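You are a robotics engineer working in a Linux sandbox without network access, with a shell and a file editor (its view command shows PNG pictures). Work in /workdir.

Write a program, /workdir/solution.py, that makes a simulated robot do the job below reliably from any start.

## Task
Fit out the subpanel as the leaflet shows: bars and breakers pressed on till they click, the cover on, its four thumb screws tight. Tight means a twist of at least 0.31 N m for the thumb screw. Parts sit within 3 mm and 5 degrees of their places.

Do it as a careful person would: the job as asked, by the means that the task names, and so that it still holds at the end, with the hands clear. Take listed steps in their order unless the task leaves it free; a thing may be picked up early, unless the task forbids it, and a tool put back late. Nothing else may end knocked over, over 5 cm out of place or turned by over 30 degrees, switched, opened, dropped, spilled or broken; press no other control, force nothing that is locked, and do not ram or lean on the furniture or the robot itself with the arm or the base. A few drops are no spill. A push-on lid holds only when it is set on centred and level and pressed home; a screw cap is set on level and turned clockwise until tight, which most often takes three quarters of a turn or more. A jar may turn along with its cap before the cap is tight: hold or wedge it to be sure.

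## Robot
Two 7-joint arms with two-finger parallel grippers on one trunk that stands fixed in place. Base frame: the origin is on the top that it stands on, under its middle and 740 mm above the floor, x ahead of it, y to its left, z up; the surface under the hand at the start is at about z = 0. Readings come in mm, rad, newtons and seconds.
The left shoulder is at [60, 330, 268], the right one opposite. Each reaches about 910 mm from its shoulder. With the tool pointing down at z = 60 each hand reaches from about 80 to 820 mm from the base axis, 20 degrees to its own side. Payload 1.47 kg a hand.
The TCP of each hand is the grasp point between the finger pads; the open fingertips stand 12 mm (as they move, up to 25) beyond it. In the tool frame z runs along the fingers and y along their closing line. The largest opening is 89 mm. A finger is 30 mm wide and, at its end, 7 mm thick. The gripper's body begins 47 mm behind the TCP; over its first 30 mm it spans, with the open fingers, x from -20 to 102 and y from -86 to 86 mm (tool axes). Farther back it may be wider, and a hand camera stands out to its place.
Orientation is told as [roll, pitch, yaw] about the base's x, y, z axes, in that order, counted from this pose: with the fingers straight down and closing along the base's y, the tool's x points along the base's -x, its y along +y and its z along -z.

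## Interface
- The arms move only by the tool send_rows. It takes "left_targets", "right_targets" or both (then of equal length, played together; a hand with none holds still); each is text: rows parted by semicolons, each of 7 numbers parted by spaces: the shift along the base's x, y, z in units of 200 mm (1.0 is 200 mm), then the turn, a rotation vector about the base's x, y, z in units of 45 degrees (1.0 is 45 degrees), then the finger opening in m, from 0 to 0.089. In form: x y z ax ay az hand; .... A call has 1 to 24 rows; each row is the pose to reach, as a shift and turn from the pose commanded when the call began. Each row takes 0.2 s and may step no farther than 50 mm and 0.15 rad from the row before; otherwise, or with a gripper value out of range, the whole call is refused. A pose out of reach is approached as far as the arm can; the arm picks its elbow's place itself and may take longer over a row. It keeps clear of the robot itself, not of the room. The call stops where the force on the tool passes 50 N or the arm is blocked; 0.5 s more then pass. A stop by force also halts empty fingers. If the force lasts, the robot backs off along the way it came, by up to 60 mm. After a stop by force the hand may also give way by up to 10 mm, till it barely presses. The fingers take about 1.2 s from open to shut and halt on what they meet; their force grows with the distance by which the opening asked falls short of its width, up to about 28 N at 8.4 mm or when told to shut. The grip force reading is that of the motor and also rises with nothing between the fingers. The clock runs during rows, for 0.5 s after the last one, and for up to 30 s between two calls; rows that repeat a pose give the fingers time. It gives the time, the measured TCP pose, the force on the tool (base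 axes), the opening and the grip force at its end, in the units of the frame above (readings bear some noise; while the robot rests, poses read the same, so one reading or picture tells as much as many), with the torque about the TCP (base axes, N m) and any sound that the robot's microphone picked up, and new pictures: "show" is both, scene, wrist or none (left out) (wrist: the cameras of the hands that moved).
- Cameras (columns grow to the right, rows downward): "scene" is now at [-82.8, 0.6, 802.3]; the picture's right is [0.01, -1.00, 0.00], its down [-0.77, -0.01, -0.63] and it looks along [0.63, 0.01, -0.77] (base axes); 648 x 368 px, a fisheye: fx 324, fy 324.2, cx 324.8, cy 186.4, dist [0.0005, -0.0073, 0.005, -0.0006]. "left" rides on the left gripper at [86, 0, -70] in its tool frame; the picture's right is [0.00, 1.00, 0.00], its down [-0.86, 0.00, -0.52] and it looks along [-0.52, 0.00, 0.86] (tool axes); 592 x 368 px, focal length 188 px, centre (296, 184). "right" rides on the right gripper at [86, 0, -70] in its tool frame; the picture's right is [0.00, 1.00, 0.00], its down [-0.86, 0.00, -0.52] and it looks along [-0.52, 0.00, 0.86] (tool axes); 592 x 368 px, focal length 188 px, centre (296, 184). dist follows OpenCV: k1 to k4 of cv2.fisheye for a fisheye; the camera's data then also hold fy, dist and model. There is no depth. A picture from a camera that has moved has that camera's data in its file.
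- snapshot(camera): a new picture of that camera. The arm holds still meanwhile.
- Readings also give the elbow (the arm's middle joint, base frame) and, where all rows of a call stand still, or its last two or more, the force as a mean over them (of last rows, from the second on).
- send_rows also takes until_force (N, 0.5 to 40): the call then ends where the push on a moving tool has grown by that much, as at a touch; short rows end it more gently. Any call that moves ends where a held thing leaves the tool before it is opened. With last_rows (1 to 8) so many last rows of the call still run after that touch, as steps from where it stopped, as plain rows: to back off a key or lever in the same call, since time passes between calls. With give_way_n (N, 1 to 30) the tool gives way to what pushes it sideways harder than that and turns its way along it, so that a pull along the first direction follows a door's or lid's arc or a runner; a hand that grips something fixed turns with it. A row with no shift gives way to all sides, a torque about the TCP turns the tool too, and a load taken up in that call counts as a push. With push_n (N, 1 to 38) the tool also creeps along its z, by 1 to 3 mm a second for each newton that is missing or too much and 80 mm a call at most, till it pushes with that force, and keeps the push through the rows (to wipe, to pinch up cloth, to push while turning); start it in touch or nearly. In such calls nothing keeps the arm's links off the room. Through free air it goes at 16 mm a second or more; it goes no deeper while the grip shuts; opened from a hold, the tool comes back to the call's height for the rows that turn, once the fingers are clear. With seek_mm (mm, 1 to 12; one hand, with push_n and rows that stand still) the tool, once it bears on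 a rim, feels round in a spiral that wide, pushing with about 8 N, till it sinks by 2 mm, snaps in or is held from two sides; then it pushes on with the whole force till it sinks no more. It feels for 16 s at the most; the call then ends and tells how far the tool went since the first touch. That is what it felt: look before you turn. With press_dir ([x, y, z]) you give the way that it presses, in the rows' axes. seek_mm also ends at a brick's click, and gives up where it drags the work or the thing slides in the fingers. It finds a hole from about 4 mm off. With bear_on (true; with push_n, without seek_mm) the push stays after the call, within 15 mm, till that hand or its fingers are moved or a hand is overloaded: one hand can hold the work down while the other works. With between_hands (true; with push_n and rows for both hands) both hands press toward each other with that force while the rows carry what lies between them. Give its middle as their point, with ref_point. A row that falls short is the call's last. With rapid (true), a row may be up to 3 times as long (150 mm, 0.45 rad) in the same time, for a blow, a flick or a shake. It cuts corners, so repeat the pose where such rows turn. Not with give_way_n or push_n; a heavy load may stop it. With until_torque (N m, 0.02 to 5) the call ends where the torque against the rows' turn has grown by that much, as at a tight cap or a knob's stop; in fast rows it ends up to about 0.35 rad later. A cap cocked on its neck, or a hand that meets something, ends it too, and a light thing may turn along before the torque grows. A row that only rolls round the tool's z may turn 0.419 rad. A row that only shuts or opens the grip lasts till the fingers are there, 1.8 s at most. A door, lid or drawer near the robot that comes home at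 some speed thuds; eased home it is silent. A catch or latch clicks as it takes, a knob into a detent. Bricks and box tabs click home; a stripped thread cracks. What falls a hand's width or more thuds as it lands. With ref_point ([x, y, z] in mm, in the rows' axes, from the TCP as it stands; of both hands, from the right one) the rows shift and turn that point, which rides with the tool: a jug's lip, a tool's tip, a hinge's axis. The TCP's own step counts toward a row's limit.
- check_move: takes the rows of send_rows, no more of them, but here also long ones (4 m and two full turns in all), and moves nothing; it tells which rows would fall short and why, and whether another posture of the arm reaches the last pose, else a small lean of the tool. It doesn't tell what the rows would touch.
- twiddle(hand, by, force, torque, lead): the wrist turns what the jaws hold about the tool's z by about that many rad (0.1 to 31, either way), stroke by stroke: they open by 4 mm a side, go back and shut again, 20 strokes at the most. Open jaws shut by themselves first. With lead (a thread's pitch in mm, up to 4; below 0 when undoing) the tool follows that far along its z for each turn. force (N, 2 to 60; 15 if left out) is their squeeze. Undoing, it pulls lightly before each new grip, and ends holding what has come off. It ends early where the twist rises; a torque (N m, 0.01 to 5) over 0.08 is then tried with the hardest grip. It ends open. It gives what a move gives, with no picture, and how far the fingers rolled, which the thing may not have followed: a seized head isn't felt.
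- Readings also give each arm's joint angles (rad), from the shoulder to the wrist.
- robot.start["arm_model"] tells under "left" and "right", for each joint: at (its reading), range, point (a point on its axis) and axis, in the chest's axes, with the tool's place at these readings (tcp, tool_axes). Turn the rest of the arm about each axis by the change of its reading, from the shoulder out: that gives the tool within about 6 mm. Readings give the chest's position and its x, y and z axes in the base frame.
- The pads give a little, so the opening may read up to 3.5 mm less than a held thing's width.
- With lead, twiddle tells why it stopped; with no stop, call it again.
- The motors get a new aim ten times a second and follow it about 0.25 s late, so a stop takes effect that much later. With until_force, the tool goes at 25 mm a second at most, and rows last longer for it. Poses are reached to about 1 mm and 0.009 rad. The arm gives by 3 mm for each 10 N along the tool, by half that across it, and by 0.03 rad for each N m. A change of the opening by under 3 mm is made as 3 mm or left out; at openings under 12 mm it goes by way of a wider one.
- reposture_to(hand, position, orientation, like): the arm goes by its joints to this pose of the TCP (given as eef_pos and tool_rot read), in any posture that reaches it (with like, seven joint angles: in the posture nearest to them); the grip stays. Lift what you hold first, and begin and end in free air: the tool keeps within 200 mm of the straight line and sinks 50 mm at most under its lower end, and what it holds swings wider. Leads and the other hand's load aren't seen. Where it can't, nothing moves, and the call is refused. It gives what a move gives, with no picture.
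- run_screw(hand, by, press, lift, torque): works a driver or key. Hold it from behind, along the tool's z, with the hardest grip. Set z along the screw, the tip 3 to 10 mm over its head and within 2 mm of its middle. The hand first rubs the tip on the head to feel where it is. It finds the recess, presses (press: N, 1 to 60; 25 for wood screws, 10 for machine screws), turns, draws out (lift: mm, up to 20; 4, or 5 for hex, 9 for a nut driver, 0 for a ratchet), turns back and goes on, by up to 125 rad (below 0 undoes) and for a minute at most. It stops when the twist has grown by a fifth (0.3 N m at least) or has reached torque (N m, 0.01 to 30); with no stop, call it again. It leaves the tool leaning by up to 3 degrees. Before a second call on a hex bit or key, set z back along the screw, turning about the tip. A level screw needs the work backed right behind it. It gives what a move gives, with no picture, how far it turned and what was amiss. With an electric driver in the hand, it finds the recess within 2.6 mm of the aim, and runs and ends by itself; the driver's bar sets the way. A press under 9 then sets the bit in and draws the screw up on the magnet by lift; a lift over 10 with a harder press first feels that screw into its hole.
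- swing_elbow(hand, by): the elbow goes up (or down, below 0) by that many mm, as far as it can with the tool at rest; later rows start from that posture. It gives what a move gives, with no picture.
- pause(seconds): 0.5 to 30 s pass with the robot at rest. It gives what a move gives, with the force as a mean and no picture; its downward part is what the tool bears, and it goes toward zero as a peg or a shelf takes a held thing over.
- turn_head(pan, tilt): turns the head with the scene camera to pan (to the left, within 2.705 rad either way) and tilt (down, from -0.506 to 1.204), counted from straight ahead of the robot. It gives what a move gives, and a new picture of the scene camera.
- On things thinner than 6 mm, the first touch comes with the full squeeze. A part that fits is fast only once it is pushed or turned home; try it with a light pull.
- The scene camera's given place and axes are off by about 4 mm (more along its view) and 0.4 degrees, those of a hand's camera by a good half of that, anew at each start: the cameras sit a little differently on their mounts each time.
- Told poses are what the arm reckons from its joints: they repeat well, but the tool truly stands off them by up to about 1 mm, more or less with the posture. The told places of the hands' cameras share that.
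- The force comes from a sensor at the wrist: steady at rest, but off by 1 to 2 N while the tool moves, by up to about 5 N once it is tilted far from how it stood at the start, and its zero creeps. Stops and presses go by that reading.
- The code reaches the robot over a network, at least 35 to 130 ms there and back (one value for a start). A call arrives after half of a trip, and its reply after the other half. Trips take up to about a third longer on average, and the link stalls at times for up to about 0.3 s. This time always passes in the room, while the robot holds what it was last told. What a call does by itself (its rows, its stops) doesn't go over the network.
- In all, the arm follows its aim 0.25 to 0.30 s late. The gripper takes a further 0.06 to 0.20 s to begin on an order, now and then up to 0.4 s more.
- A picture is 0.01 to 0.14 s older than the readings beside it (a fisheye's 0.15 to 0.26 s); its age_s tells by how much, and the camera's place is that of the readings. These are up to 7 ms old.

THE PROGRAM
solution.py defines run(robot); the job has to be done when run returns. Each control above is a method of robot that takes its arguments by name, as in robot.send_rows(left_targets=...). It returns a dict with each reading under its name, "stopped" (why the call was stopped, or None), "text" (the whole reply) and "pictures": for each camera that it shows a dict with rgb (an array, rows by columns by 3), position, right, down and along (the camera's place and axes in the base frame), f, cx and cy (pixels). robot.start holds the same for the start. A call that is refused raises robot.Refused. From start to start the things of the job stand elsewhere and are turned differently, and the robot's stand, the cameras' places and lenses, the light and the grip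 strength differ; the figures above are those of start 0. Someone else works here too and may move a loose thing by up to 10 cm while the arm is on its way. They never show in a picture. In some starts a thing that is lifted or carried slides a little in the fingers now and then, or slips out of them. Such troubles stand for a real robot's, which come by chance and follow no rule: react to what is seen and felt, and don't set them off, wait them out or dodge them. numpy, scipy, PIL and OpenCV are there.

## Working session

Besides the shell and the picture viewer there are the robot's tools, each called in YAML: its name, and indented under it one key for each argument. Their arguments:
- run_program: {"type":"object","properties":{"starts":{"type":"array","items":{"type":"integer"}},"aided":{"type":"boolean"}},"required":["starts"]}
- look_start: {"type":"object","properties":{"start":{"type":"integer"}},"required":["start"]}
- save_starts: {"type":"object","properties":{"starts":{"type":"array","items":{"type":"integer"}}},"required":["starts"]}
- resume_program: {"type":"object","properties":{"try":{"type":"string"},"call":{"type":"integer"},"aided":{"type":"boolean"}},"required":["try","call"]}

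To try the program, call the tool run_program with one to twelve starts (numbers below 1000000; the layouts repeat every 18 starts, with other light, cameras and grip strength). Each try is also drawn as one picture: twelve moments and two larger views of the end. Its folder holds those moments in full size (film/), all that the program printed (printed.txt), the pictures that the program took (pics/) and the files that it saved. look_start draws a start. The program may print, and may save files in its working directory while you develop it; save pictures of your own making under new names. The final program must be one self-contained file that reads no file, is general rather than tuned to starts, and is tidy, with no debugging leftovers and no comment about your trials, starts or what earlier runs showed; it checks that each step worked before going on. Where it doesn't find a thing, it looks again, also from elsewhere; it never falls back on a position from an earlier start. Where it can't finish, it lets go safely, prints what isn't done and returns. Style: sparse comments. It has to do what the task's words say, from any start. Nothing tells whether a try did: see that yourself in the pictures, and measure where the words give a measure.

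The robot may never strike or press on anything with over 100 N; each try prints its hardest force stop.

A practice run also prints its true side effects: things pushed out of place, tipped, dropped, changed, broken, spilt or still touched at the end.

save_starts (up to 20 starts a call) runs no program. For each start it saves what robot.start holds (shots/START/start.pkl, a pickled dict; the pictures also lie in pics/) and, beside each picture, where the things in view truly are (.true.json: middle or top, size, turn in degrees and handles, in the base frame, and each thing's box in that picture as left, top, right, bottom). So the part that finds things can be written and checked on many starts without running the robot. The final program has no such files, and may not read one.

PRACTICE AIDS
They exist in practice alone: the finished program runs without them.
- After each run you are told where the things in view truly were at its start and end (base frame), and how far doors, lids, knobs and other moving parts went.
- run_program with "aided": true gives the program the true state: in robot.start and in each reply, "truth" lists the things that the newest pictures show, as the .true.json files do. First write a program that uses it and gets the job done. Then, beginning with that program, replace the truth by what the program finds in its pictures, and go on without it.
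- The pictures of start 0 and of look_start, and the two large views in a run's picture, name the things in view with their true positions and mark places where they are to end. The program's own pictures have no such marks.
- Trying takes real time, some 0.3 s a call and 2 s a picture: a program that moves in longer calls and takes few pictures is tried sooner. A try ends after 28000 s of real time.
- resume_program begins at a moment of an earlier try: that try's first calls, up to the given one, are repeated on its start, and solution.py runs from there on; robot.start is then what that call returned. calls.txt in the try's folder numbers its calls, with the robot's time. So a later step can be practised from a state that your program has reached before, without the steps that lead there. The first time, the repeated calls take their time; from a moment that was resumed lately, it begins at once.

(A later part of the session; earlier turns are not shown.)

```bash
cd /workdir && cat src/d_view.py src/e_find.py
```

```text
# ---------------------------------------------------------------- pictures

LENS_DOUBT = np.array([3, 3, 5, 0.008, 0.008, 0.008, 0.012, 0.02, 1.5, 1.5])


class View:
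    """A hand camera's picture, with that camera's errors (place, axes, focal length, bulge, centre) and colour gains."""

    def __init__(self, picture, tool, opening, lens, gain):
        self.rgb = np.ascontiguousarray(picture["rgb"])
        self.img = cv2.GaussianBlur(self.rgb.astype(np.float32), (0, 0), 0.6)
        self.vivid = (2 * self.img - self.img.mean(2, keepdims=True))
        self.told = axes(picture["position"], np.array(picture["down"], float), picture["along"])
        self.f = picture["f"]
        self.centre = np.array([picture["cx"], picture["cy"]]) - 0.5
        self.size = self.rgb.shape[:2]
        self.tool, self.opening, self.lens, self.gain = tool, opening, lens, gain
        self.free = self.beside_gripper()

    def camera(self, lens=None):
        lens = self.lens if lens is None else lens
        return self.told @ frame(lens[:3], lens[3:6])

    @property
    def eye(self):
        return self.camera()[:3, 3]

    def from_tool(self):
        """The same picture, with the tool's frame as the room."""
        view = copy(self)
        view.told, view.tool = inv(self.tool) @ self.told, np.eye(4)
        return view

    def project(self, points, lens=None):
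        lens = self.lens if lens is None else lens
        q = apply(inv(self.camera(lens)), points)
        flat = q[..., :2] / np.maximum(q[..., 2:], 5.0)
        bulge = 1 + lens[6] + lens[7] * np.minimum((flat ** 2).sum(-1, keepdims=True), 4)
        return self.centre + lens[8:10] + self.f * flat * bulge

    def rays(self, pixels):
        seen = (np.asarray(pixels, float) - self.centre - self.lens[8:10]) / self.f
        flat = seen
        for _ in range(4):
            flat = seen / (1 + self.lens[6] + self.lens[7] * (flat ** 2).sum(-1, keepdims=True))
        return unit(np.concatenate([flat, np.ones_like(flat[..., :1])], -1) @ self.camera()[:3, :3].T)

    def on_level(self, pixels, z):
        rays = self.rays(pixels)
        return self.eye + rays * ((z - self.eye[2]) / np.minimum(rays[..., 2:], -0.05))

    def beside_gripper(self):
        free = np.ones(self.size, np.uint8)
        tip, half = tip_reach(self.opening), self.opening / 2
        pad = corners((-16, half - 1, tip - 60), (16, half + 6, tip + 1))
        back = corners((-12, half, tip - 60), (12, half + 13, tip - 4))
        link = np.vstack([corners((-16, half, tip - 62), (16, half + 21, tip - 42)),
                          corners((-16, 10, -60), (16, 72 + half / 3, -46))])
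        for part, side in itertools.product((pad, back, link), (1, -1)):
            outline = self.project(apply(self.tool, part * [1, side, 1]))
            cv2.fillConvexPoly(free, cv2.convexHull(np.round(outline).astype(np.int32)), 0)
        free[305:] = 0
        free[:2] = free[:, :2] = free[:, -2:] = 0
        return free

    def beside(self, known, in_box):
        """Where the picture shows none of the known things; the board, and the box's floor with `in_box`, are left open."""
        free = self.free.copy()
        for shape, T in known:
            for hull in [] if shape is BOARD else [shape.points] if shape is BOX and not in_box else shape.hulls:
                outline = self.project(apply(T, hull)).clip(-2000, 2000)
                cv2.fillConvexPoly(free, cv2.convexHull(np.round(outline).astype(np.int32)), 0)
        return free

    def at(self, image, pixels):
        p = np.asarray(pixels, np.float32)
        flat = p.reshape(-1, 2)
        rows = -(-len(flat) // 1000)
        grid = np.resize(flat, (max(rows, 1), 1000, 2)) if len(flat) else np.zeros((1, 1, 2), np.float32)
        values = cv2.remap(image, grid, None, cv2.INTER_LINEAR, borderMode=cv2.BORDER_CONSTANT)
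        return values.reshape((-1,) + image.shape[2:])[:len(flat)].reshape(p.shape[:-1] + image.shape[2:])

    def shows(self, points):
        return self.at(self.free, self.project(points)) > 0

    def colours(self, points):
        return self.at(self.img, self.project(points)) * self.gain

    def outline(self, shape, T, others):
        """The shape's edge points that show here: indices, pixels, directions, normals and the darker side."""
        index = shape.seen(apply(inv(T), self.eye))
        points = apply(T, shape.rows[index, :3])
        keep = self.shows(points)
        for other, place in others:
            back = inv(place)
            keep[keep] = ~other.hides(apply(back, self.eye), apply(back, points[keep]), -0.5)
        index, points = index[keep], points[keep]
        pixels, ahead, dark = self.project(points + 0.1 * np.array([0 * points, shape.rows[index, 3:6], shape.rows[index, 12:15]]) @ T[:3, :3].T)
        along = unit(ahead - pixels)
        normal = along[:, ::-1] * [1, -1]
        return index, pixels, along, normal, ((dark - pixels) * normal).sum(1)

    @cached_property
    def bank(self):
        """Edge strength by direction: sixteen ways toward the darker side, then the same for either side."""
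        root = 40 * np.sqrt(self.vivid.clip(-100) + 200)
        gx, gy = (cv2.Sobel(root, cv2.CV_32F, *order, scale=1 / 8) for order in ((1, 0), (0, 1)))
        xx, xy, yy, sx, sy = (a.mean(2) for a in (gx * gx, gx * gy, gy * gy, gx, gy))
        either, falling = [], []
        for a in np.arange(8) * np.pi / 8:
            c, s = np.float32([np.cos(a), np.sin(a)])
            power = (c * c * xx + 2 * c * s * xy + s * s * yy).clip(0)
            strength = ramp(np.sqrt(power), 2, 12) * (power / (xx + yy + 0.01)) ** 2
            either.append(strength - 0.7 * cv2.blur(strength, (9, 9)))
            falling.append(c * sx + s * sy < 0)
        signed = [np.where(down == way, e, np.minimum(e, 0)) for way in (True, False) for e, down in zip(either, falling)]
        return (np.array(signed + either + either) * 127).astype(np.int8)

    def edges(self, shape, T, reach, others=()):
        """Pairs the shape's edge points with the picture's edges: indices, pixels, normals, strengths."""
        index, pixels, along, normal, darker = self.outline(shape, T, others)
        steps = np.arange(-np.ceil(reach) - 1, np.ceil(reach) + 1.1, 0.5)
        line = pixels[:, None] + steps[:, None] * normal[:, None]
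        profile = sum(self.at(self.vivid, line + k * along[:, None]) for k in (-1, 0, 1)) / 3
        change = (profile[:, 2:] - profile[:, :-2]) / np.sqrt(0.5 + (profile[:, 2:] + profile[:, :-2]).mean(2, keepdims=True) / 400)
        strength = np.sqrt((change ** 2).mean(2))
        strength[change.sum(2) * darker[:, None] > 1e-6] *= 0.1
        a, b, c = strength[:, :-2], strength[:, 1:-1], strength[:, 2:]
        steps = steps[2:-2]
        merit = np.where((b >= a) & (b > c), b, 0) * np.exp(-0.5 * (steps / (0.7 * reach)) ** 2)
        k, n = merit.argmax(1), np.arange(len(index))
        a, b, c = a[n, k], b[n, k], c[n, k]
        offset = steps[k] + 0.25 * np.clip((a - c) / np.minimum(a - 2 * b + c, -1e-6), -1, 1)
        return index, pixels + offset[:, None] * normal, normal, np.where(merit[n, k] > 0, b, 0)


class Fit(NamedTuple):
    pose: np.ndarray
    match: float
    evidence: float


def align(shape, T, views, span, others=()):
    """Slides a shape over a level grid, `span` mm each way, to where most of its edges find an edge."""
    grid = np.arange(-span, span + 0.1, max(1.5, span / 10))
    slides = np.array(list(itertools.product(grid, grid)))
    total, count = np.zeros(len(slides)), 1e-6
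    for view in views:
        index, pixels, _, normal, darker = view.outline(shape, T, others)
        way = normal * np.where(darker < 0, -1, 1)[:, None]
        layer = np.round(np.arctan2(way[:, 1], way[:, 0]) * 8 / np.pi).astype(int) % 16 + 16 * (abs(darker) < 1e-6)
        points = apply(T, shape.rows[index, :3])
        moved = pixels + np.tensordot(slides, view.project(points + np.eye(2, 3)[:, None]) - pixels, 1)
        u, v = ((moved[..., k] + 0.5).astype(int).clip(0, view.size[1 - k] - 1) for k in (0, 1))
        total += view.bank[layer, v, u] @ shape.rows[index, 16] / 127
        count += shape.rows[index, 16].sum()
    return Fit(shift(*slides[total.argmax()]) @ T, total.max() / count, total.max() - 0.15 * count)


def free_pose(start, dofs):
    """Poses near `start`: shifts x, y, z along the room's axes and turns a, b, c about them, u, v, w about its own."""
    def pose(values):
        v = dict.fromkeys("xyzabcuvw", 0.0) | dict(zip(dofs, values))
        T = about(start, start[:3, 3], frame(turn=np.array([v["a"], v["b"], v["c"]]) / 40))
        return shift(v["x"], v["y"], v["z"]) @ T @ frame(turn=np.array([v["u"], v["v"], v["w"]]) / 40)
    return pose


def fit(shape, start, views, dofs="xyzabc", reaches=(5, 3, 2, 1.5, 1.5), others=(), lens=None, hold=0.05):
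    """Moves a shape till its edges lie on the pictures' edges; `match` is the share of edges that then agree.

    With `lens`, the camera's errors are solved for as well, in place."""
    pose = free_pose(start, dofs)
    n = len(dofs)
    x = np.zeros(n) if lens is None else np.concatenate([np.zeros(n), lens / LENS_DOUBT])
    stiffness = np.concatenate([np.ones(n) * hold, np.full(len(x) - n, 3.0)])

    def misses(x, pairs):
        T = pose(x[:n])
        errors = None if lens is None else x[n:] * LENS_DOUBT
        return np.concatenate([((view.project(apply(T, shape.rows[index, :3]), errors) - pixels) * normal).sum(1)
                               for view, (index, pixels, normal, _) in zip(views, pairs)])

    for reach in reaches:
        pairs = [view.edges(shape, pose(x[:n]), reach, others) for view in views]
        strength = np.concatenate([pair[3] for pair in pairs])
        if len(strength) < 8:
            return Fit(start, 0.0, 0.0)
        weight = np.concatenate([shape.rows[pair[0], 16] for pair in pairs])
        trust = weight * np.clip((strength - 2) / 12, 0, 1)
        r = misses(x, pairs)
        if len(x):
            J = np.column_stack([(misses(x + d, pairs) - r) / 0.01 for d in 0.01 * np.eye(len(x))])
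            dx = np.zeros(len(x))
            for scale in (0.6, 0.4, 0.3):
                w = trust / (1 + ((r + J @ dx) / (scale * reach)) ** 2) ** 2
                dx = -np.linalg.solve(J.T @ (J * w[:, None]) + np.diag(stiffness), J.T @ (w * r) + stiffness * x)
            x, r = x + dx, r + J @ dx
        if lens is not None:
            lens[:] = x[n:] * LENS_DOUBT
    match = float((trust * np.exp(-0.5 * (r / 0.7) ** 2)).sum() / weight.sum())
    return Fit(pose(x[:n]), match, (match - 0.4) * weight.sum())



# ---------------------------------------------------------------- finding things

def chroma(rgb):
    rgb = rgb + 8
    return np.log(rgb[..., 0] / rgb[..., 1]), np.log(rgb[..., 2] / rgb[..., 1]), rgb.mean(-1)


def tone(rgb, name):
    """How well colours fit a material, from 0 to 1."""
    red, blue, light = chroma(rgb)
    plain = ramp(red, -0.09, -0.02) * ramp(red, 0.35, 0.25) * ramp(blue, -0.24, -0.14) * ramp(blue, 0.25, 0.15)
    return {"plain": lambda: plain,
            "grey": lambda: plain * ramp(light, 80, 120) * ramp(red - blue, 0.27, 0.18),
            "white": lambda: plain * ramp(light, 130, 180) * ramp(red - blue, 0.2, 0.1),
            "black": lambda: np.maximum(plain * ramp(light, 135, 90), ramp(light, 45, 30)),
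            "wood": lambda: ramp(red, -0.04, 0.02) * ramp(red, 0.35, 0.25) * ramp(red - blue, 0.16, 0.26) * ramp(light, 60, 90),
            "mat": lambda: ramp(red, 0.0, -0.06) * ramp(blue, 0.0, -0.08),
            "red": lambda: ramp(red, 0.3, 0.6) * ramp(blue, -0.4, -0.28),
            "green": lambda: ramp(red, -0.22, -0.45) * ramp(blue, 0, -0.15),
            "blue": lambda: ramp(blue, 0.15, 0.35),
            "copper": lambda: ramp(red - blue, 0.2, 0.6)}[name]().astype(np.float32)


def shade(shape, T, views, solid, name):
    """How well one solid of a shape shows that material."""
    hull = apply(T, shape.hulls[solid])
    if len(shape.hulls) == 1:
        # A bar's sides mirror what it lies on, so only its upper face tells.
        hull = hull[np.argsort(hull @ (T[:3, :3] @ np.round(T[2, :3] / abs(T[2, :3]).max() * 0.5001)))[4:]]
    points = np.vstack([hull.mean(0) + k * (hull - hull.mean(0)) for k in (0.25, 0.5, 0.75)])
    values = np.concatenate([tone(view.colours(points), name)[view.shows(points)] for view in views])
    return float(values.mean()) if len(values) else 0.0


class Plan:
    """A picture laid flat on one level, with the things already known blanked out."""

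    def __init__(self, view, level, step, known=(), in_box=False):
        self.step = step
        half = int(1.3 * (view.eye[2] - level) / step)
        grid = np.arange(-half, half + 1) * step
        self.points = np.dstack([*np.meshgrid(grid + view.eye[0], grid + view.eye[1]), np.full((len(grid),) * 2, level)])
        free = view.beside(known, in_box)
        self.shown = view.shows(self.points).astype(np.float32)
        self.open = (view.at(free, view.project(self.points)) > 0) & (self.points[..., 0] > 320) & (self.points[..., 0] < 790)
        self.rgb = view.colours(self.points).astype(np.float32)

    def tones(self, *names):
        return np.dstack([tone(self.rgb, name) * self.shown for name in names])

    def mean(self, image, size):
        return cv2.blur(image, tuple(int(v / self.step / 2) * 2 + 1 for v in size), borderType=cv2.BORDER_CONSTANT)

    def ring(self, image, inner, outer):
        a, b = np.prod(inner), np.prod(outer)
        return (self.mean(image, outer) * b - self.mean(image, inner) * a) / (b - a)

    def peaks(self, layers, measure, yaws, apart, least, most):
        """The best places and yaws for `measure`, which rates a pattern lying along x at each place."""
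        n = len(layers)
        best, turned = np.zeros((n, n), np.float32), np.zeros((n, n))
        for yaw in yaws:
            turn = cv2.getRotationMatrix2D(((n - 1) / 2,) * 2, float(yaw), 1)
            score = measure(*cv2.split(cv2.warpAffine(layers, turn, (n, n))))
            score = cv2.warpAffine(score, turn, (n, n), flags=cv2.INTER_LINEAR | cv2.WARP_INVERSE_MAP)
            turned[score > best] = yaw
            best = np.maximum(best, score)
        best *= self.open
        found = []
        while len(found) < most and best.max() > least:
            row, column = np.unravel_index(best.argmax(), best.shape)
            found.append((float(best[row, column]), self.points[row, column], turned[row, column]))
            cv2.circle(best, (int(column), int(row)), int(apart / self.step), 0, -1)
        return found


def best_fit(shape, guesses, views, span, dofs, reaches=(4, 3, 2, 1.5, 1.5), others=(), keep=3, hold=0.05):
    rough = sorted((align(shape, T, views, span, others) for T in guesses), key=lambda f: -f.evidence)
    fine = [fit(shape, f.pose, views, dofs, reaches, others, hold=hold) for f in rough[:keep]]
    return max(fine, key=lambda f: f.evidence, default=Fit(np.eye(4), 0.0, 0.0))


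def balance(view, box):
    """Sets a camera's colour gains so that the box's posts come out grey."""
    posts = apply(box, [(x + a, y + b, BOX_TOP) for x, y in SCREW_HOLES for a in (-8, 8) for b in (-8, 8)])
    grey = np.median(view.colours(posts[view.shows(posts)]), 0)
    view.gain *= grey.mean() / grey


def find_box(view):
    """Looks for the dark slot block in its grey tray; the box's x points away from the copper stabs."""
    plan = Plan(view, 15, 3)
    red, blue, light = chroma(plan.rgb)
    layers = np.dstack([ramp(light, 100, 60), ramp(np.hypot(red, blue), 0.35, 0.2)]) * plan.shown[..., None]

    def measure(dark, dull):
        return plan.mean(dark, (70, 250)) - plan.ring(dark, (95, 275), (170, 300)) + plan.mean(dull, (190, 320)) - 1
    marks = plan.peaks(layers.astype(np.float32), measure, range(0, 180, 4), 100, 0.05, 3)
    guesses = [frame(at * [1, 1, 0]) @ spin(Z, yaw + more) for _, at, yaw in marks for more in range(-8, 9, 2)]
    found = best_fit(BOX, guesses, [view], 36, "xyc")
    if found.match < 0.5:
        return None
    stabs = np.array([(x, (n - 4.5) * SLOT_PITCH + y, 18) for n in range(10) for x in (-29, -25, -21) for y in (-2, 0, 2)])
    return max((found.pose, found.pose @ spin(Z, 180)), key=lambda T: tone(view.colours(apply(T, stabs)), "copper").sum())


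def find_cover(views, known, level=20, guesses=()):
    guesses = list(guesses)
    for view in views:
        plan = Plan(view, level, 3, known)

        def measure(grey):
            return (plan.ring(grey, (60, 270), (190, 320)) - 0.5 * plan.mean(grey, (36, 240))
                    - plan.ring(grey, (215, 345), (250, 380)))
        guesses += [frame(at) @ spin(Z, yaw) for _, at, yaw in plan.peaks(plan.tones("grey"), measure, range(0, 180, 3), 40, 0.2, 2)]
    found = best_fit(COVER, guesses, views, 15, "xyzabc", (10, 8, 6, 4, 3, 2, 1.5), known)
    return found.pose if found.match > 0.5 else None


def find_board(views, known):
    """The board, with its x toward the row of screw holes."""
    guesses = []
    for view in views:
        plan = Plan(view, BOARD_TOP, 3)

        def measure(wood, black):
            return plan.mean(wood + 0.7 * black, 2 * BOARD_HALF) - plan.ring(wood, 2 * BOARD_HALF + 8, 2 * BOARD_HALF + 45)
        for _, at, yaw in plan.peaks(plan.tones("wood", "black"), measure, range(-45, 46, 3), 20, 0.3, 3):
            guesses.append(frame(at * [1, 1, 0]) @ spin(Z, yaw))
    found = best_fit(BOARD, guesses, views, 20, "xyc", (8, 6, 4, 3, 2, 1.5), known)
    return found.pose if found.match > 0.45 else None


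def seeds(kind, view, known, in_box=False):
    """Places in a picture where a part of this kind may be: (score, point on the line of sight, yaw)."""
    if kind == "screw":
        plan = Plan(view, 22, 2, known, in_box)

        def measure(black):
            return plan.mean(black, (16, 16)) - 0.8 * plan.ring(black, (36, 36), (50, 50))
        return plan.peaks(plan.tones("black"), measure, [0], 22, 0.25, 8)
    if kind in BAR_PLACES:
        plan = Plan(view, 22, 2, known, in_box)
        vivid = 2 * plan.rgb - plan.rgb.mean(2, keepdims=True)
        metal = (1 - plan.tones("mat", "wood").max(2)) * ramp(plan.rgb.mean(2), 35, 60)

        def measure(*layers):
            image, metal, free = np.dstack(layers[:3]), layers[3], cv2.erode(layers[4], np.ones((3, 3)))
            gx, gy = (np.linalg.norm(cv2.Sobel(image, -1, *order), axis=2) for order in ((1, 0), (0, 1)))
            side = cv2.dilate(plan.mean(ramp(gy - 1.5 * gx, 15, 120) * free, (80, 2)), np.ones((3, 1)))
            end = cv2.dilate(plan.mean(ramp(gx - gy, 15, 120) * free, (2, 10)), np.ones((1, 9)))
            sides = np.minimum(np.roll(side, 4, 0), np.roll(side, -4, 0))
            ends = np.roll(end, 22, 1) + np.roll(end, -22, 1)
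            return sides * (0.3 + 0.35 * ends) * (0.2 + 0.8 * plan.mean(metal * free, (84, 10)))
        layers = np.dstack([vivid, metal, plan.open]).astype(np.float32)
        return plan.peaks(layers, measure, range(0, 180, 4), 25, 0.08, 4)
    plan = Plan(view, 68, 2, known, in_box)
    wide = 2 * SHAPES[kind].hulls[2][:, 1].max()

    def measure(colour, black):
        return (plan.mean(colour, (44, wide)) - plan.ring(colour, (56, wide + 12), (76, wide + 32))
                + 0.3 * plan.ring(black, (46, wide), (72, wide)) * (plan.mean(colour, (44, wide)) > 0.2))
    return plan.peaks(plan.tones(kind, "black"), measure, range(0, 180, 15), 30, 0.25, 5)


def rests_at(kind, view, point, yaw, levels, usual):
    """Resting poses of a part that would show at this point of a picture: the usual ones, or all of them."""
    shape, ray, level = SHAPES[kind], point - view.eye, np.eye(4)
    around = [spin(Z, yaw + a) for a in range(0, 360, 15)]
    if kind in BAR_PLACES:
        along = spin(Z, yaw)[:3, 0]
        poses = [shift(z=z) @ axes((0, 0, 0), along, Z) for z in levels]
        for rise in (-0.6, -0.4, -0.2, 0.2, 0.4, 0.6):
            y = unit(along + rise * ray / ray[2])
            poses.append(resting(shape, axes((0, 0, 0), y, Z - y * y[2])))
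        if not usual:
            poses = [shift(z=z) @ resting(shape, a @ spin(X, 90)) for a in around[:6] for z in levels]
    elif kind == "screw":
        turns = [level, spin(Y, 180)] + [a @ spin(Y, tilt) for a in around[::3] for tilt in (56, 90)]
        poses = [shift(z=z) @ resting(shape, turn) for turn in turns for z in levels]
        poses += [shift(z=z - SHANK) for z in levels if z > SHANK]
    else:
        rests = [level] if usual else [spin(X, 90), spin(X, -90), spin(Y, 90), spin(Y, -90)]
        poses = [shift(z=z) @ resting(shape, a @ rest) for a in around for rest in rests for z in levels]
    middle = shape.hulls[2 if kind in COLOURS else 0].mean(0)
    return [frame(view.eye + ray * (apply(T, middle)[2] - view.eye[2]) / ray[2] - apply(T, middle)) @ T for T in poses]


def squared_up(kind, T, levels):
    """The pose stood square on the nearest level, where it nearly is so."""
    shape = SHAPES[kind]
    k = abs(T[2, :3]).argmax()
    up = T[:3, k] * np.sign(T[2, k])
    if angle(up, Z) > 10 or (kind == "screw" and k != 2):
        return None
    T = about(T, shape.middle(T), frame(turn=unit(np.cross(up, Z)) * angle(up, Z) * DEG))
    sunk = [0, SHANK, BOX_TOP + COVER_THICK - SCREW_REST] if kind == "screw" and T[2, 2] > 0 else [0]
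    gaps = np.subtract.outer(levels, sunk).ravel() - apply(T, shape.points)[:, 2].min()
    gap = gaps[abs(gaps).argmin()]
    return shift(z=gap) @ T if abs(gap) < 3 else None


def settle(kind, poses, views, span, others, levels, guess=None):
    """The best of these poses after fitting; the part is taken to tilt only where the pictures insist."""
    shape = SHAPES[kind]
    if kind in BAR_PLACES:
        found = best_fit(BARE_BAR, poses, views, span, "xyzcu", others=others, keep=4)
        middle = shape.middle(np.eye(4))
        rolls = [found.pose @ about(np.eye(4), middle, spin(Y, roll)) for roll in (0, 90, 180, 270)]
        fits = [fit(shape, T, views, "xyzabc", (2, 2, 1.5, 1.5), others) for T in rolls]
        # On end, its faces look much alike: it is taken to face as it was set down.
        stood = guess is not None and abs(guess[2, 1]) > 0.9
        found = max(fits, key=lambda f: f.evidence + 30 * (stood and angle(f.pose[:3, 2], guess[:3, 2]) < 30))
    else:
        found = best_fit(shape, poses, views, span, "xyzc", others=others, keep=5, hold=(0.05, 0.05, 6 if kind == "screw" else 1, 0.05))
        if found.match < 0.3:
            return found
        tilted = fit(shape, found.pose, views, "xyzabc", (3, 2, 1.5, 1.5), others)
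        found = tilted if tilted.match > found.match + (0.06 if kind == "screw" else 0.02) else found
    square = squared_up(kind, found.pose, levels)
    if square is None:
        return found
    square = fit(shape, square, views, "xyc", (2, 2, 1.5, 1.5), others)
    return square if square.match > found.match - 0.1 else found


def plausible(kind, found, views, others, guess=None):
    shape = SHAPES[kind]
    expected = guess is not None and norm(shape.middle(found.pose) - shape.middle(guess)) < 6
    points = apply(found.pose, shape.points)
    core = apply(found.pose, shape.hulls[0].mean(0) + 0.6 * (shape.hulls[0] - shape.hulls[0].mean(0)))
    if found.match < (0.38 if expected else 0.42 if kind == "screw" else 0.5) or not -5 < points[:, 2].min() < 90:
        return False
    if any(other.holds(apply(inv(T), core), -1).mean() > 0.2 for other, T in others):
        return False
    if kind in BAR_PLACES:
        copper, wood, mat = (shade(shape, found.pose, views, 0, name) for name in ("copper", "wood", "mat"))
        return wood + mat < 0.65 and (copper > 0.35) == (kind == "copper")
    if kind == "screw":
        return shade(shape, found.pose, views, 0, "black") > 0.5
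    return shade(shape, found.pose, views, 2, kind) > 0.12 and shade(shape, found.pose, views, 1, "black") > 0.25


def nearby(known, point):
    return [(shape, T) for shape, T in known if norm((T[:3, 3] - point)[:2]) < 100 + abs(shape.points).max()]


def find_parts(kind, count, views, known, levels_at, guess=None, in_box=False):
    """Up to `count` poses of loose parts of this kind; `guess` is a pose to try first."""
    shape, found = SHAPES[kind], []
    marks = sorted(((*seed, view) for view in views for seed in seeds(kind, view, known, in_box)), key=lambda seed: -seed[0])
    marks = marks[:6 + 4 * count]
    if guess is not None:
        marks.insert(0, (np.inf, apply(guess, shape.hulls[2 if kind in COLOURS else 0].mean(0)), heading(guess[:3, 1]), views[0]))
    for usual, (score, point, yaw, view) in itertools.product((True, False)[:1 + (kind != "screw")], marks):
        sure = [f.pose for f in found if f.match > 0.58]
        if len(sure) >= count:
            break
        if any(shape.hides(apply(inv(T), view.eye), apply(inv(T), [2 * point - view.eye]), 4)[0] for T in sure):
            continue
        near = sorted((v for v in views if v.shows(point)), key=lambda v: norm(v.eye - point))[:3]
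        others, levels = nearby(known, point), levels_at(point)
        poses = rests_at(kind, view, point, yaw, levels, usual) + [guess] * (score == np.inf)
        best = settle(kind, poses, near, 9 if kind == "screw" else 16, others, levels, guess) if near else Fit(np.eye(4), 0.0, 0.0)
        if plausible(kind, best, near, others, guess):
            rivals = [f for f in found if norm(shape.middle(f.pose) - shape.middle(best.pose)) < 22]
            if all(f.match < best.match for f in rivals):
                found = [f for f in found if all(f is not rival for rival in rivals)] + [best]
    return [f.pose for f in sorted(found, key=lambda f: -f.match)[:count]]


def in_hand(kind, grasp, view):
    """The tool's pose on a held part, as the picture shows it; the part can only slide down or turn between the pads."""
    shape, views, pinch = SHAPES[kind], [view.from_tool()], (0, 0, tip_reach(view.opening) - 4)
    dofs, hold = ("xz", [3, 0.05]) if kind == "screw" else ("xzb", [0.05, 0.05, 1])
    down = unit(-view.tool[2, :3] * [1, 0, 1])
    best = fit(shape, inv(grasp), views, dofs, (3, 2, 1.5, 1.5), hold=np.maximum(hold, [0, 4, 4][:len(dofs)]))
    starts = [frame(slide * down) @ about(inv(grasp), pinch, spin(Y, turn))
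              for slide, turn in itertools.product((0, 2.5, 5, 7.5), (0,) if kind == "screw" or best.match > 0.5 else (0, -10, 10))]
    other = max((fit(shape, T, views, dofs, (3, 2, 1.5, 1.5), hold=hold) for T in starts), key=lambda f: f.match)
    best = other if other.match > best.match + 0.04 else best
    return inv(best.pose) if best.match > 0.3 else grasp
```

```bash
cd /workdir && cat src/f_hand.py src/g_plan.py
```

```text
# ---------------------------------------------------------------- hands

UPPER_ARM, FOREARM, WRIST = np.array([(52.5, 0, 293), (-77.5, 0, 342.5), (-76, 0, 246.8)])
CLEAR = 104.0  # everything on the table stays under this height
STILL = (0, 0, 0)


class Trouble(Exception):
    """A step did not go as planned."""


class Slipped(Trouble):
    """A held thing has left the fingers."""


@cache
def finger_points(width, opening):
    """The room that the fingers sweep between two openings, in the tool's frame."""
    tip = tip_reach(width)
    one = np.vstack([surface((-15, width / 2, tip - 9), (15, opening / 2 + 7.3, tip), 3.8),
                     surface((-15, width / 2, tip - 40), (15, opening / 2 + 13, tip - 9), 5)])
    return np.vstack([one, one * [1, -1, 1]])


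@cache
def body_points(opening):
    tip, link, knuckle = tip_reach(opening), opening / 2 + 26, 54 + 0.38 * opening
    blocks = [((-12, -link, tip - 53), (12, link, tip - 42), 10), ((-10, -knuckle, -75), (10, knuckle, tip - 56), 12),
              ((-23, -53, -90), (23, 53, -46), 12), ((-33, -54, -190), (33, 54, -90), 22),
              ((60, -17, -100), (103, 17, -64), 12), ((-56, -20, -119), (-33, 20, -82), 14),
              ((-50, -50, -300), (50, 50, -190), 34)]
    return np.vstack([surface(*block) for block in blocks])


class Hand:
    def __init__(self, robot, name, shared):
        self.robot, self.name, self.shared = robot, name, shared
        self.side = 1 if name == "left" else -1
        self.shoulder = np.array([60.0, 330.0 * self.side, 268.0])
        self.mirror = np.resize([-self.side, 1], 7)
        # Rolling the upper arm turns the shoulder's housing away from the leaflet's stand.
        self.swivel = 22 * DEG * self.side
        self.lens, self.gain = np.zeros(len(LENS_DOUBT)), np.ones(3)
        self.asked = 89.0
        self.load, self.width = np.zeros((0, 3)), 0.0

    def call(self, control, **arguments):
        try:
            reply = getattr(self.robot, control)(**arguments)
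        except self.robot.Refused as why:
            raise Trouble(f"{control} was refused: {why}")
        self.shared.update(reply)
        heard = "".join(line for line in reply["text"].splitlines() if line.startswith("heard"))
        self.shared["latched"] += heard.count("snap") + heard.count("click") - heard.count("pop")
        return reply

    @property
    def pose(self):
        turn = Rotation.from_euler("xyz", self.shared[self.name + "_tool_rot"]).as_rotvec()
        return frame(self.shared[self.name + "_eef_pos"], turn) @ spin(Y, 180)

    @property
    def at(self):
        return self.pose[:3, 3]

    @property
    def opening(self):
        return self.shared[self.name + "_opening"]

    @property
    def force(self):
        return np.array(self.shared[self.name + "_ft_force"], float)

    @property
    def joints(self):
        return np.array(self.shared[self.name + "_joint angles"]) / DEG * self.mirror

    def posture(self, poses):
        """For tool poses, with the elbow up: the wrist's place and the joint angles in degrees."""
        x, z = poses[..., :3, 0], poses[..., :3, 2]
        wrist = foot = poses[..., :3, 3] - WRIST[2] * z
        kink = np.arctan2(UPPER_ARM[0], UPPER_ARM[2]) - np.arctan2(FOREARM[0], FOREARM[2])
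        for _ in range(7):
            way = wrist - self.shoulder
            elbow = np.pi + kink - corner(norm(UPPER_ARM), norm(FOREARM), np.linalg.norm(way, axis=-1))
            ahead = UPPER_ARM[0] + FOREARM[0] * np.cos(elbow) + FOREARM[2] * np.sin(elbow)
            along = UPPER_ARM[2] - FOREARM[0] * np.sin(elbow) + FOREARM[2] * np.cos(elbow)
            reach = np.hypot(way[..., 0], way[..., 1])
            aside = np.arcsin((ahead * np.sin(self.swivel) / reach).clip(-1, 1))
            pan = np.arctan2(way[..., 1], way[..., 0]) - aside
            shoulder = np.arctan2(reach * np.cos(aside), way[..., 2]) - np.arctan2(ahead * np.cos(self.swivel), along)
            out = blend(X, Y, pan)
            upper = blend(Z, out, shoulder)
            front = blend(blend(out, -Z, shoulder), np.cross(Z, out), self.swivel)
            forearm = blend(upper, front, elbow)
            offset = unit(forearm - z * dot(forearm, z)[..., None])
            wrist = foot + WRIST[0] * offset
        roll, bend = turn_about(forearm, np.cross(upper, front), np.cross(forearm, z)), np.arccos(dot(forearm, z).clip(-1, 1))
        return wrist, np.stack([pan, shoulder, 0 * pan + self.swivel, elbow, roll, bend, turn_about(z, offset, x)], -1) / DEG

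    def tool_at(self, joints):
        T = frame(self.shoulder)
        for axis, degrees, link in zip((Z, Y) * 4, joints, (0, 0, UPPER_ARM, FOREARM, 0, WRIST, 0)):
            T = T @ spin(axis, degrees) @ frame(link)
        return T @ spin(Z, 180)

    def strain(self, poses):
        """Above 1 where a joint would be near its limit, or the upper arm or the wrist near the leaflet's stand."""
        wrist, joints = self.posture(poses)
        pan, shoulder, _, elbow, roll, bend, twist = np.moveaxis(joints, -1, 0)
        stoop = 1 + (shoulder - np.interp(-self.side * pan, [5, 20, 35, 55], [44, 49, 50, 56])) / 150
        low = (stand_height(wrist[..., 0] - 110) + 70) / np.maximum(wrist[..., 2], 1)
        return np.max([stoop, 1 + (52 - elbow) / 200, elbow / 155, abs(roll) / 105, abs(bend - 82) / 60, abs(twist) / 148, low], 0)

    def within_reach(self, T):
        inward = unit((self.shoulder - T[:3, 3]) * [1, 1, 0])
        poses = np.array([frame(k * inward) @ T for k in range(0, 200, 10)])
        return poses[self.strain(poses).clip(0.98).argmin()]

    def move(self, control, **arguments):
        """Tells why a moving call was stopped, if it was."""
        stopped = self.call(control, **arguments)["stopped"]
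        if len(self.load) and ("left the tool" in (stopped or "") or self.opening < 0.5 * self.width):
            self.load = self.load[:0]
            raise Slipped("it slipped out of the fingers")
        if "arm was blocked" in (stopped or ""):
            self.call("swing_elbow", hand=self.name, by=80)
            raise Trouble(f"the {self.name} arm met something")
        return stopped

    def rows(self, shifts, opening=None, **options):
        self.asked = self.asked if opening is None else float(np.clip(opening, 0, 89))
        text = ";".join(" ".join(f"{v:.6f}" for v in (*np.array(way) / 200, *STILL, self.asked / 1000)) for way in shifts)
        return self.move("send_rows", **{self.name + "_targets": text}, **options)

    def slide(self, way, step=25.0, opening=None, **options):
        n = int(np.clip(np.ceil(norm(way) / step), 1, 24))
        return self.rows([np.array(way, float) * (i + 1) / n for i in range(n)], opening, **options)

    def ease_to(self, height, step=2.0, force=4.0):
        """Goes gently down or up till the TCP is at this height; tells whether it met something first."""
        way = height - self.at[2]
        legs = int(np.ceil(abs(way) / (24 * step)))
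        return any(self.slide(way / legs * Z, step, until_force=force) for _ in range(legs))

    def swing(self, T):
        """Goes straight by the joints to a pose, in the planned posture."""
        turn = Rotation.from_matrix((T @ spin(Y, 180))[:3, :3]).as_euler("xyz")
        like = self.posture(T)[1] * self.mirror * DEG
        stopped = self.move("reposture_to", hand=self.name, position=list(T[:3, 3]), orientation=list(turn), like=list(like))
        if stopped or norm(self.at - T[:3, 3]) > 4:
            raise Trouble(f"the {self.name} hand does not get to {np.round(T[:3, 3])}")

    def too_low(self, T):
        """By how much a pose has to be lifted for the gripper and its load to be above everything."""
        return max(0, CLEAR - apply(T, np.vstack([finger_points(0, 40), body_points(60), self.load]))[:, 2].min())

    def rise(self, step=25.0):
        if self.too_low(self.pose) > 3:
            self.slide(self.too_low(self.pose) * Z, step)

    def travel(self, T, opening=None):
        """Goes up, over everything and carefully down to a pose."""
        self.rise()
        above = shift(z=self.too_low(T)) @ T
        for _ in range(4):
            poses = [self.tool_at(joints) for joints in np.linspace(self.joints, self.posture(above)[1], 11)]
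            dip = max(map(self.too_low, poses))
            if dip < 6:
                break
            self.swing(shift(z=dip + 10) @ poses[5])
        self.swing(above)
        if opening is not None and abs(opening - self.asked) > 1:
            self.grip(opening)
        if above[2, 3] - T[2, 3] > 3 and self.ease_to(T[2, 3], 5, 6):
            raise Trouble(f"the {self.name} hand met something on its way down")

    def unwind(self):
        """Takes the arm to its waiting place, with the elbow up and the wrist in the middle of its range."""
        if self.at[2] < 320:
            self.slide((0, 0, 330 - self.at[2]), 40)
        self.swing(pointing_down((450, 330 * self.side, 330), 180))

    def park(self):
        T = pointing_down((420, 470 * self.side, 280), 150 * self.side)
        if norm(self.at - T[:3, 3]) > 20:
            self.travel(T)

    def press(self, lowest, most=46.0):
        """Presses down in steps till a click is heard; the arm's sideways creep under load is steered against."""
        out, rest, latched = unit((self.at - self.shoulder) * [1, 1, 0]), self.force, self.shared["latched"]
        for _ in range(16):
            load = self.force - rest
            if self.shared["latched"] > latched or self.force[2] > most - 1.5 or self.at[2] < lowest:
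                break
            depth = min(5.0, 0.6 * (most - self.force[2]))
            if self.slide(-depth * (Z + 0.27 * out * (load[2] > 1)) + 0.2 * load * [1, 1, 0]):
                break

    def seek(self):
        self.rows([STILL] * 2, push_n=5, seek_mm=3, press_dir=[0, 0, -1])

    def grip(self, opening):
        self.rows([STILL], opening)

    def hold(self, shape, grasp):
        self.load, self.width = apply(inv(grasp), shape.points), self.opening

    def release(self, opening):
        self.load = self.load[:0]
        self.grip(opening)

    def look(self):
        picture = self.call("snapshot", camera=self.name)["pictures"][self.name]
        return View(picture, self.pose, self.opening, self.lens, self.gain)


# ---------------------------------------------------------------- planning grasps

MARGINS = (0.5, 1.5, 3.0, 5.0, 8.0)
CROWDING = np.array([np.inf, 30, 12, 4, 1, 0])
MOST_LEAN, MOST_SLOPE, MOST_DROP = 68, 28, 16.0
AWKWARD = 240


class Relief:
    """The height of things, seen from above on a millimetre grid."""

    CORNER, SIZE = np.array([100, -1000]), np.array([800, 2000])

    def __init__(self, things):
        self.height = np.zeros(self.SIZE, np.float32)
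        self.height += stand_height(self.CORNER[0] + np.arange(self.SIZE[0]))[:, None]
        for shape, T in things:
            for (normals, offsets), hull in zip(shape.solids, shape.hulls):
                cells = self.cells(apply(T, hull))
                window = tuple(slice(c.min(), c.max() + 1) for c in cells)
                xy = np.moveaxis(np.mgrid[window], 0, -1) + self.CORNER
                normals = normals @ T[:3, :3].T
                up = np.where(abs(normals[:, 2]) < 1e-6, 1e-6, normals[:, 2])
                z = (offsets + normals @ T[:3, 3] - xy @ normals[:, :2].T) / up
                top, bottom = z[..., up > 0].min(-1), z[..., up < 0].max(-1)
                self.height[window] = np.maximum(self.height[window], np.where(top > bottom, top, 0))

    def cells(self, points):
        return tuple((points[..., k] - self.CORNER[k] + 0.5).astype(int).clip(0, self.SIZE[k] - 1) for k in (0, 1))

    @cached_property
    def layers(self):
        discs = [cv2.getStructuringElement(cv2.MORPH_ELLIPSE, (2 * int(margin) + 1,) * 2) for margin in MARGINS]
        return [cv2.dilate(self.height, disc) + margin / 2 for disc, margin in zip(discs, MARGINS)]

    def margins_kept(self, poses, points):
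        placed = points @ poses[:, :3, :3].transpose(0, 2, 1) + poses[:, None, :3, 3]
        cells = self.cells(placed)
        return sum((placed[..., 2] > layer[cells]).all(1).astype(int) for layer in self.layers)

    def crowding(self, poses, width, opening):
        """A cost for how near the gripper comes to things on its way straight down to these poses."""
        fingers = self.margins_kept(poses, finger_points(width, opening))
        return np.where(self.margins_kept(poses, body_points(opening)) >= 4, CROWDING[fingers], np.inf)

    def levels(self, point):
        """The heights of the main flat faces around a point."""
        row, column = self.cells(np.asarray(point))
        patch = self.height[max(row - 40, 0):row + 41, max(column - 40, 0):column + 41]
        heights, counts = np.unique(patch.round(1), return_counts=True)
        return [float(heights[k]) for k in np.argsort(-counts)[:3] if counts[k] > 150] or [0.0]

    def room(self, points):
        """How far the surface stays flat and low around each point."""
        flats = [(abs(self.height - level) < 1).astype(np.uint8) for level in (0, BOARD_TOP)]
        return sum(cv2.distanceTransform(flat, cv2.DIST_L2, 3)[self.cells(points)] for flat in flats)


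class Part:
    def __init__(self, kind, pose):
        self.kind, self.shape, self.pose = kind, SHAPES[kind], pose
        self.sure = kind in COLOURS and self.turns_needed == 0
        self.failed, self.doubted = [], False

    @property
    def middle(self):
        return self.shape.middle(self.pose)

    @property
    def turns_needed(self):
        """How many quarter turns in the fingers it takes to stand it upright."""
        tilt = angle(self.pose[:3, 2], Z)
        if tilt < 45:
            return 0
        return 1 if (abs(self.pose[2, 1]) > 0.7 if self.kind in BAR_PLACES else tilt < 135) else 2

    def is_at(self, goal):
        turned = self.kind in COLOURS and angle(self.pose[:3, 0], goal[:3, 0]) > 6
        way = self.pose[:3, 3] - goal[:3, 3]
        return norm(way[:2]) < 2.5 and abs(way[2]) < 4.5 and angle(self.pose[:3, 2], Z) < 10 and not turned

    def pinches(self):
        """Where it can be pinched: point, closing line, width and a cost, in its own frame."""
        if self.kind == "screw":
            level = heading(np.cross(self.pose[2, :3], Z))
            height, width = (3.5, 5) if self.turns_needed == 2 else (21.5, 25)
            return [((0, 0, height), spin(Z, level + a)[:3, 0], width, 0) for a in range(0, 180, 15)] + [((0, 0, 14.1), Z, 28, 10)]
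        if self.kind in BAR_PLACES:
            return [((0, y, 5.8), line, 12, abs(y) / 8) for y in (0, -17, 17, -34, 34) for line in (X, Z)]
        wide = round(2 * self.shape.hulls[2][:, 1].max())
        sides = [((x, 0, z), Y, wide, 6) for x, z in ((0, 50), (0, 26), (-24, 26), (24, 26))]
        return [((0, 0, 47), X, 44, 0), ((0, 0, 53), X, 44, 25), ((0, 0, 26), X, 73, 8)] + sides

    def grasps(self):
        """Sets of tool poses in its frame that differ in how deep and how far aside they take it: poses, costs, width."""
        aside, bite = np.array(list(itertools.product((0, -4, 4, -8, 8, -12, 12), (3, 4, 5, 7)))).T
        for point, line, width, cost in self.pinches():
            if abs(90 - angle(self.pose[:3, :3] @ line, Z)) > MOST_SLOPE:
                continue
            offsets = np.array([shift(x, 0, z - tip_reach(width)) for x, z in zip(aside, bite)])
            for side, turn in itertools.product((1, -1), np.arange(0, 360, 7.5)):
                along = spin(line, turn)[:3, :3] @ (X if line[2] else Z)
                if angle(self.pose[:3, :3] @ along, -Z) < MOST_LEAN:
                    yield axes(point, side * line, along) @ offsets, cost + (aside / 4) ** 2 + 2 * (7 - bite), width

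    def rests(self, turns):
        """Its resting attitudes that are this many quarter turns from upright."""
        if self.kind == "screw":
            rolls = range(0, 180, 30) if self.turns_needed == 2 else [heading(self.pose[2, :2]) + 180]
            return [[], [spin(Y, 90) @ spin(Z, -roll) for roll in rolls], [spin(Y, 180)]][turns]
        about_x, about_y = ([spin(axis, a) for a in (90, -90)] for axis in (X, Y))
        return ([[np.eye(4)], about_x, about_y] if self.kind in BAR_PLACES else [[np.eye(4)], about_x + about_y, []])[turns]


class Move(NamedTuple):
    cost: float
    hand: Hand
    grasp: np.ndarray
    width: float
    opening: float
    target: np.ndarray
    release: float


def effort(hand, poses, lift, leaning=1.0):
    """A cost for leaning the tool and stretching the arm, at these poses and `lift` above them."""
    lean, slope = np.arccos(-poses[..., 2, 2].clip(-1, 1)) / DEG, np.arcsin(abs(poses[..., 2, 1]).clip(0, 1)) / DEG
    cost = np.where((lean < MOST_LEAN) & (slope < MOST_SLOPE), leaning * ((lean / 15) ** 2 + ramp(lean, 2, 6)) + (slope / 8) ** 2, np.inf)
    some = np.isfinite(cost)
    strain = np.maximum(hand.strain(poses[some]), hand.strain(shift(z=lift) @ poses[some]))
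    cost[some] += np.where(strain > 1.06, np.inf, np.interp(strain, [0.85, 1, 1.002, 1.06], [0, 6, 150, 250]))
    return cost


def roomiest(relief, poses, width, openings):
    """For each pose, the cost of the better opening, and that opening."""
    costs = np.array([relief.crowding(poses, width, width + more) + extra for more, extra in openings])
    return costs.min(0), width + np.array(openings)[costs.argmin(0), 0]


def clearance(relief, T, move):
    """How far above a pose the tool has to stop for the fingers to stay off the things beside it."""
    lifts = np.arange(-3, MOST_DROP + 5, 0.5)
    kept = relief.margins_kept(np.array([shift(z=lift) @ T for lift in lifts]), finger_points(move.width, move.release))
    return lifts[(kept >= 2).argmax()] + 0.7


def plan_move(hand, part, targets, extras, here, there, limit):
    """The cheapest grasp, under `limit`, with which this hand takes a part to one of the target poses."""
    sets = list(part.grasps())
    if not sets or not len(targets):
        return None
    lifts = [CLEAR - apply(T, part.shape.points)[:, 2].min() for T in (part.pose, targets[0])]
    central = np.array([poses[1] for poses, _, _ in sets])
    picking = effort(hand, part.pose @ central, lifts[0])
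    for T in part.failed:
        picking += 20 * np.exp(-((part.pose @ central - T)[:, :3, :3] ** 2).sum((1, 2)) / 0.4)
    putting = effort(hand, targets @ central[:, None], lifts[1], 2.5 if part.kind == "screw" else 1.2) + extras
    bounds = picking + putting.min(1) + [costs.min() for _, costs, _ in sets]
    own, best = Relief([(part.shape, part.pose)]), None
    for k in np.argsort(bounds):
        if bounds[k] >= limit:
            break
        grasps, costs, width = sets[k]
        picks = part.pose @ grasps
        crowding, openings = roomiest(here, picks, width, ((12, 0), (6, 6)))
        clear = own.margins_kept(picks, np.vstack([finger_points(width + 12, width + 12), body_points(width)])) >= 2
        clear &= [not part.shape.holds(apply(grasp, finger_points(width + 2, width + 6)), 0.5).any() for grasp in grasps]
        costs = np.where(clear, picking[k] + costs + crowding, np.inf)
        for t in np.argsort(putting[k])[:10]:
            some = np.flatnonzero(costs + putting[k, t] < limit)
            if len(some):
                crowding, releases = roomiest(there, targets[t] @ grasps[some], width, ((10, 0), (5, 2)))
                totals = costs[some] + putting[k, t] + crowding
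                g = totals.argmin()
                if totals[g] < limit:
                    limit = totals[g]
                    best = Move(limit, hand, grasps[some[g]], width, openings[some[g]], targets[t], releases[g])
    return best


def pushes(hand, shape, pose, lengths, spread, fixed, relief):
    """Ways to slide a thing over the table, clear of `fixed`, with shut fingertips: cost, first tool pose and travel."""
    points, middle = apply(pose, shape.points), shape.middle(pose)
    low, high = points.min(0), points.max(0)
    core = np.mgrid[tuple(slice(a, b, 3) for a, b in zip(low, high))].reshape(3, -1).T
    core = core[shape.holds(apply(inv(pose), core), -1.5)]
    for length, turn in itertools.product(lengths, (0, 180, 90, 270, 45, 135, 225, 315)[:8 if spread == 1 else 4]):
        way = spin(Z, heading(pose[:3, 1]) + turn)[:3, 0]
        slides = np.arange(0, length + 6, 5)[:, None] * way
        swept = core + slides[:, None]
        blocked = (fixed.height[fixed.cells(swept)] > np.maximum(core[:, 2], stand_height(swept[..., 0] - 1)) + 1).any()
        if blocked or middle[0] + length * way[0] > max(680, middle[0] + 5):
            continue
        choices = []
        for (yaw, half, asides), height in itertools.product(((0, 15, (0, -3, 3, -5, 5)), (90, 13, (0, -6, 6, -11, 11))), (0.3, 0.5)):
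            behind = middle + (dot(points - middle, way).min() - half - 5) * way
            behind[2] = low[2] + height * min(high[2] - low[2], 26)
            for aside, flip, lean in itertools.product(asides, (0, 180), (0, -11, 11, -22, 22)):
                T = frame(behind + spread * aside * np.cross(Z, way)) @ spin(way, lean) @ pointing_down(tip_reach(0) * Z, heading(way) + yaw + flip)
                poses = np.array([frame(slide) @ T for slide in slides[::2]])
                choices.append(((relief.crowding(poses, 0, 0) + effort(hand, poses, CLEAR)).max() + abs(aside) + 8 * height, T))
        cost, T = min(choices, key=lambda choice: choice[0])
        if cost < np.inf:
            yield cost + length / 3, T, length * way
```

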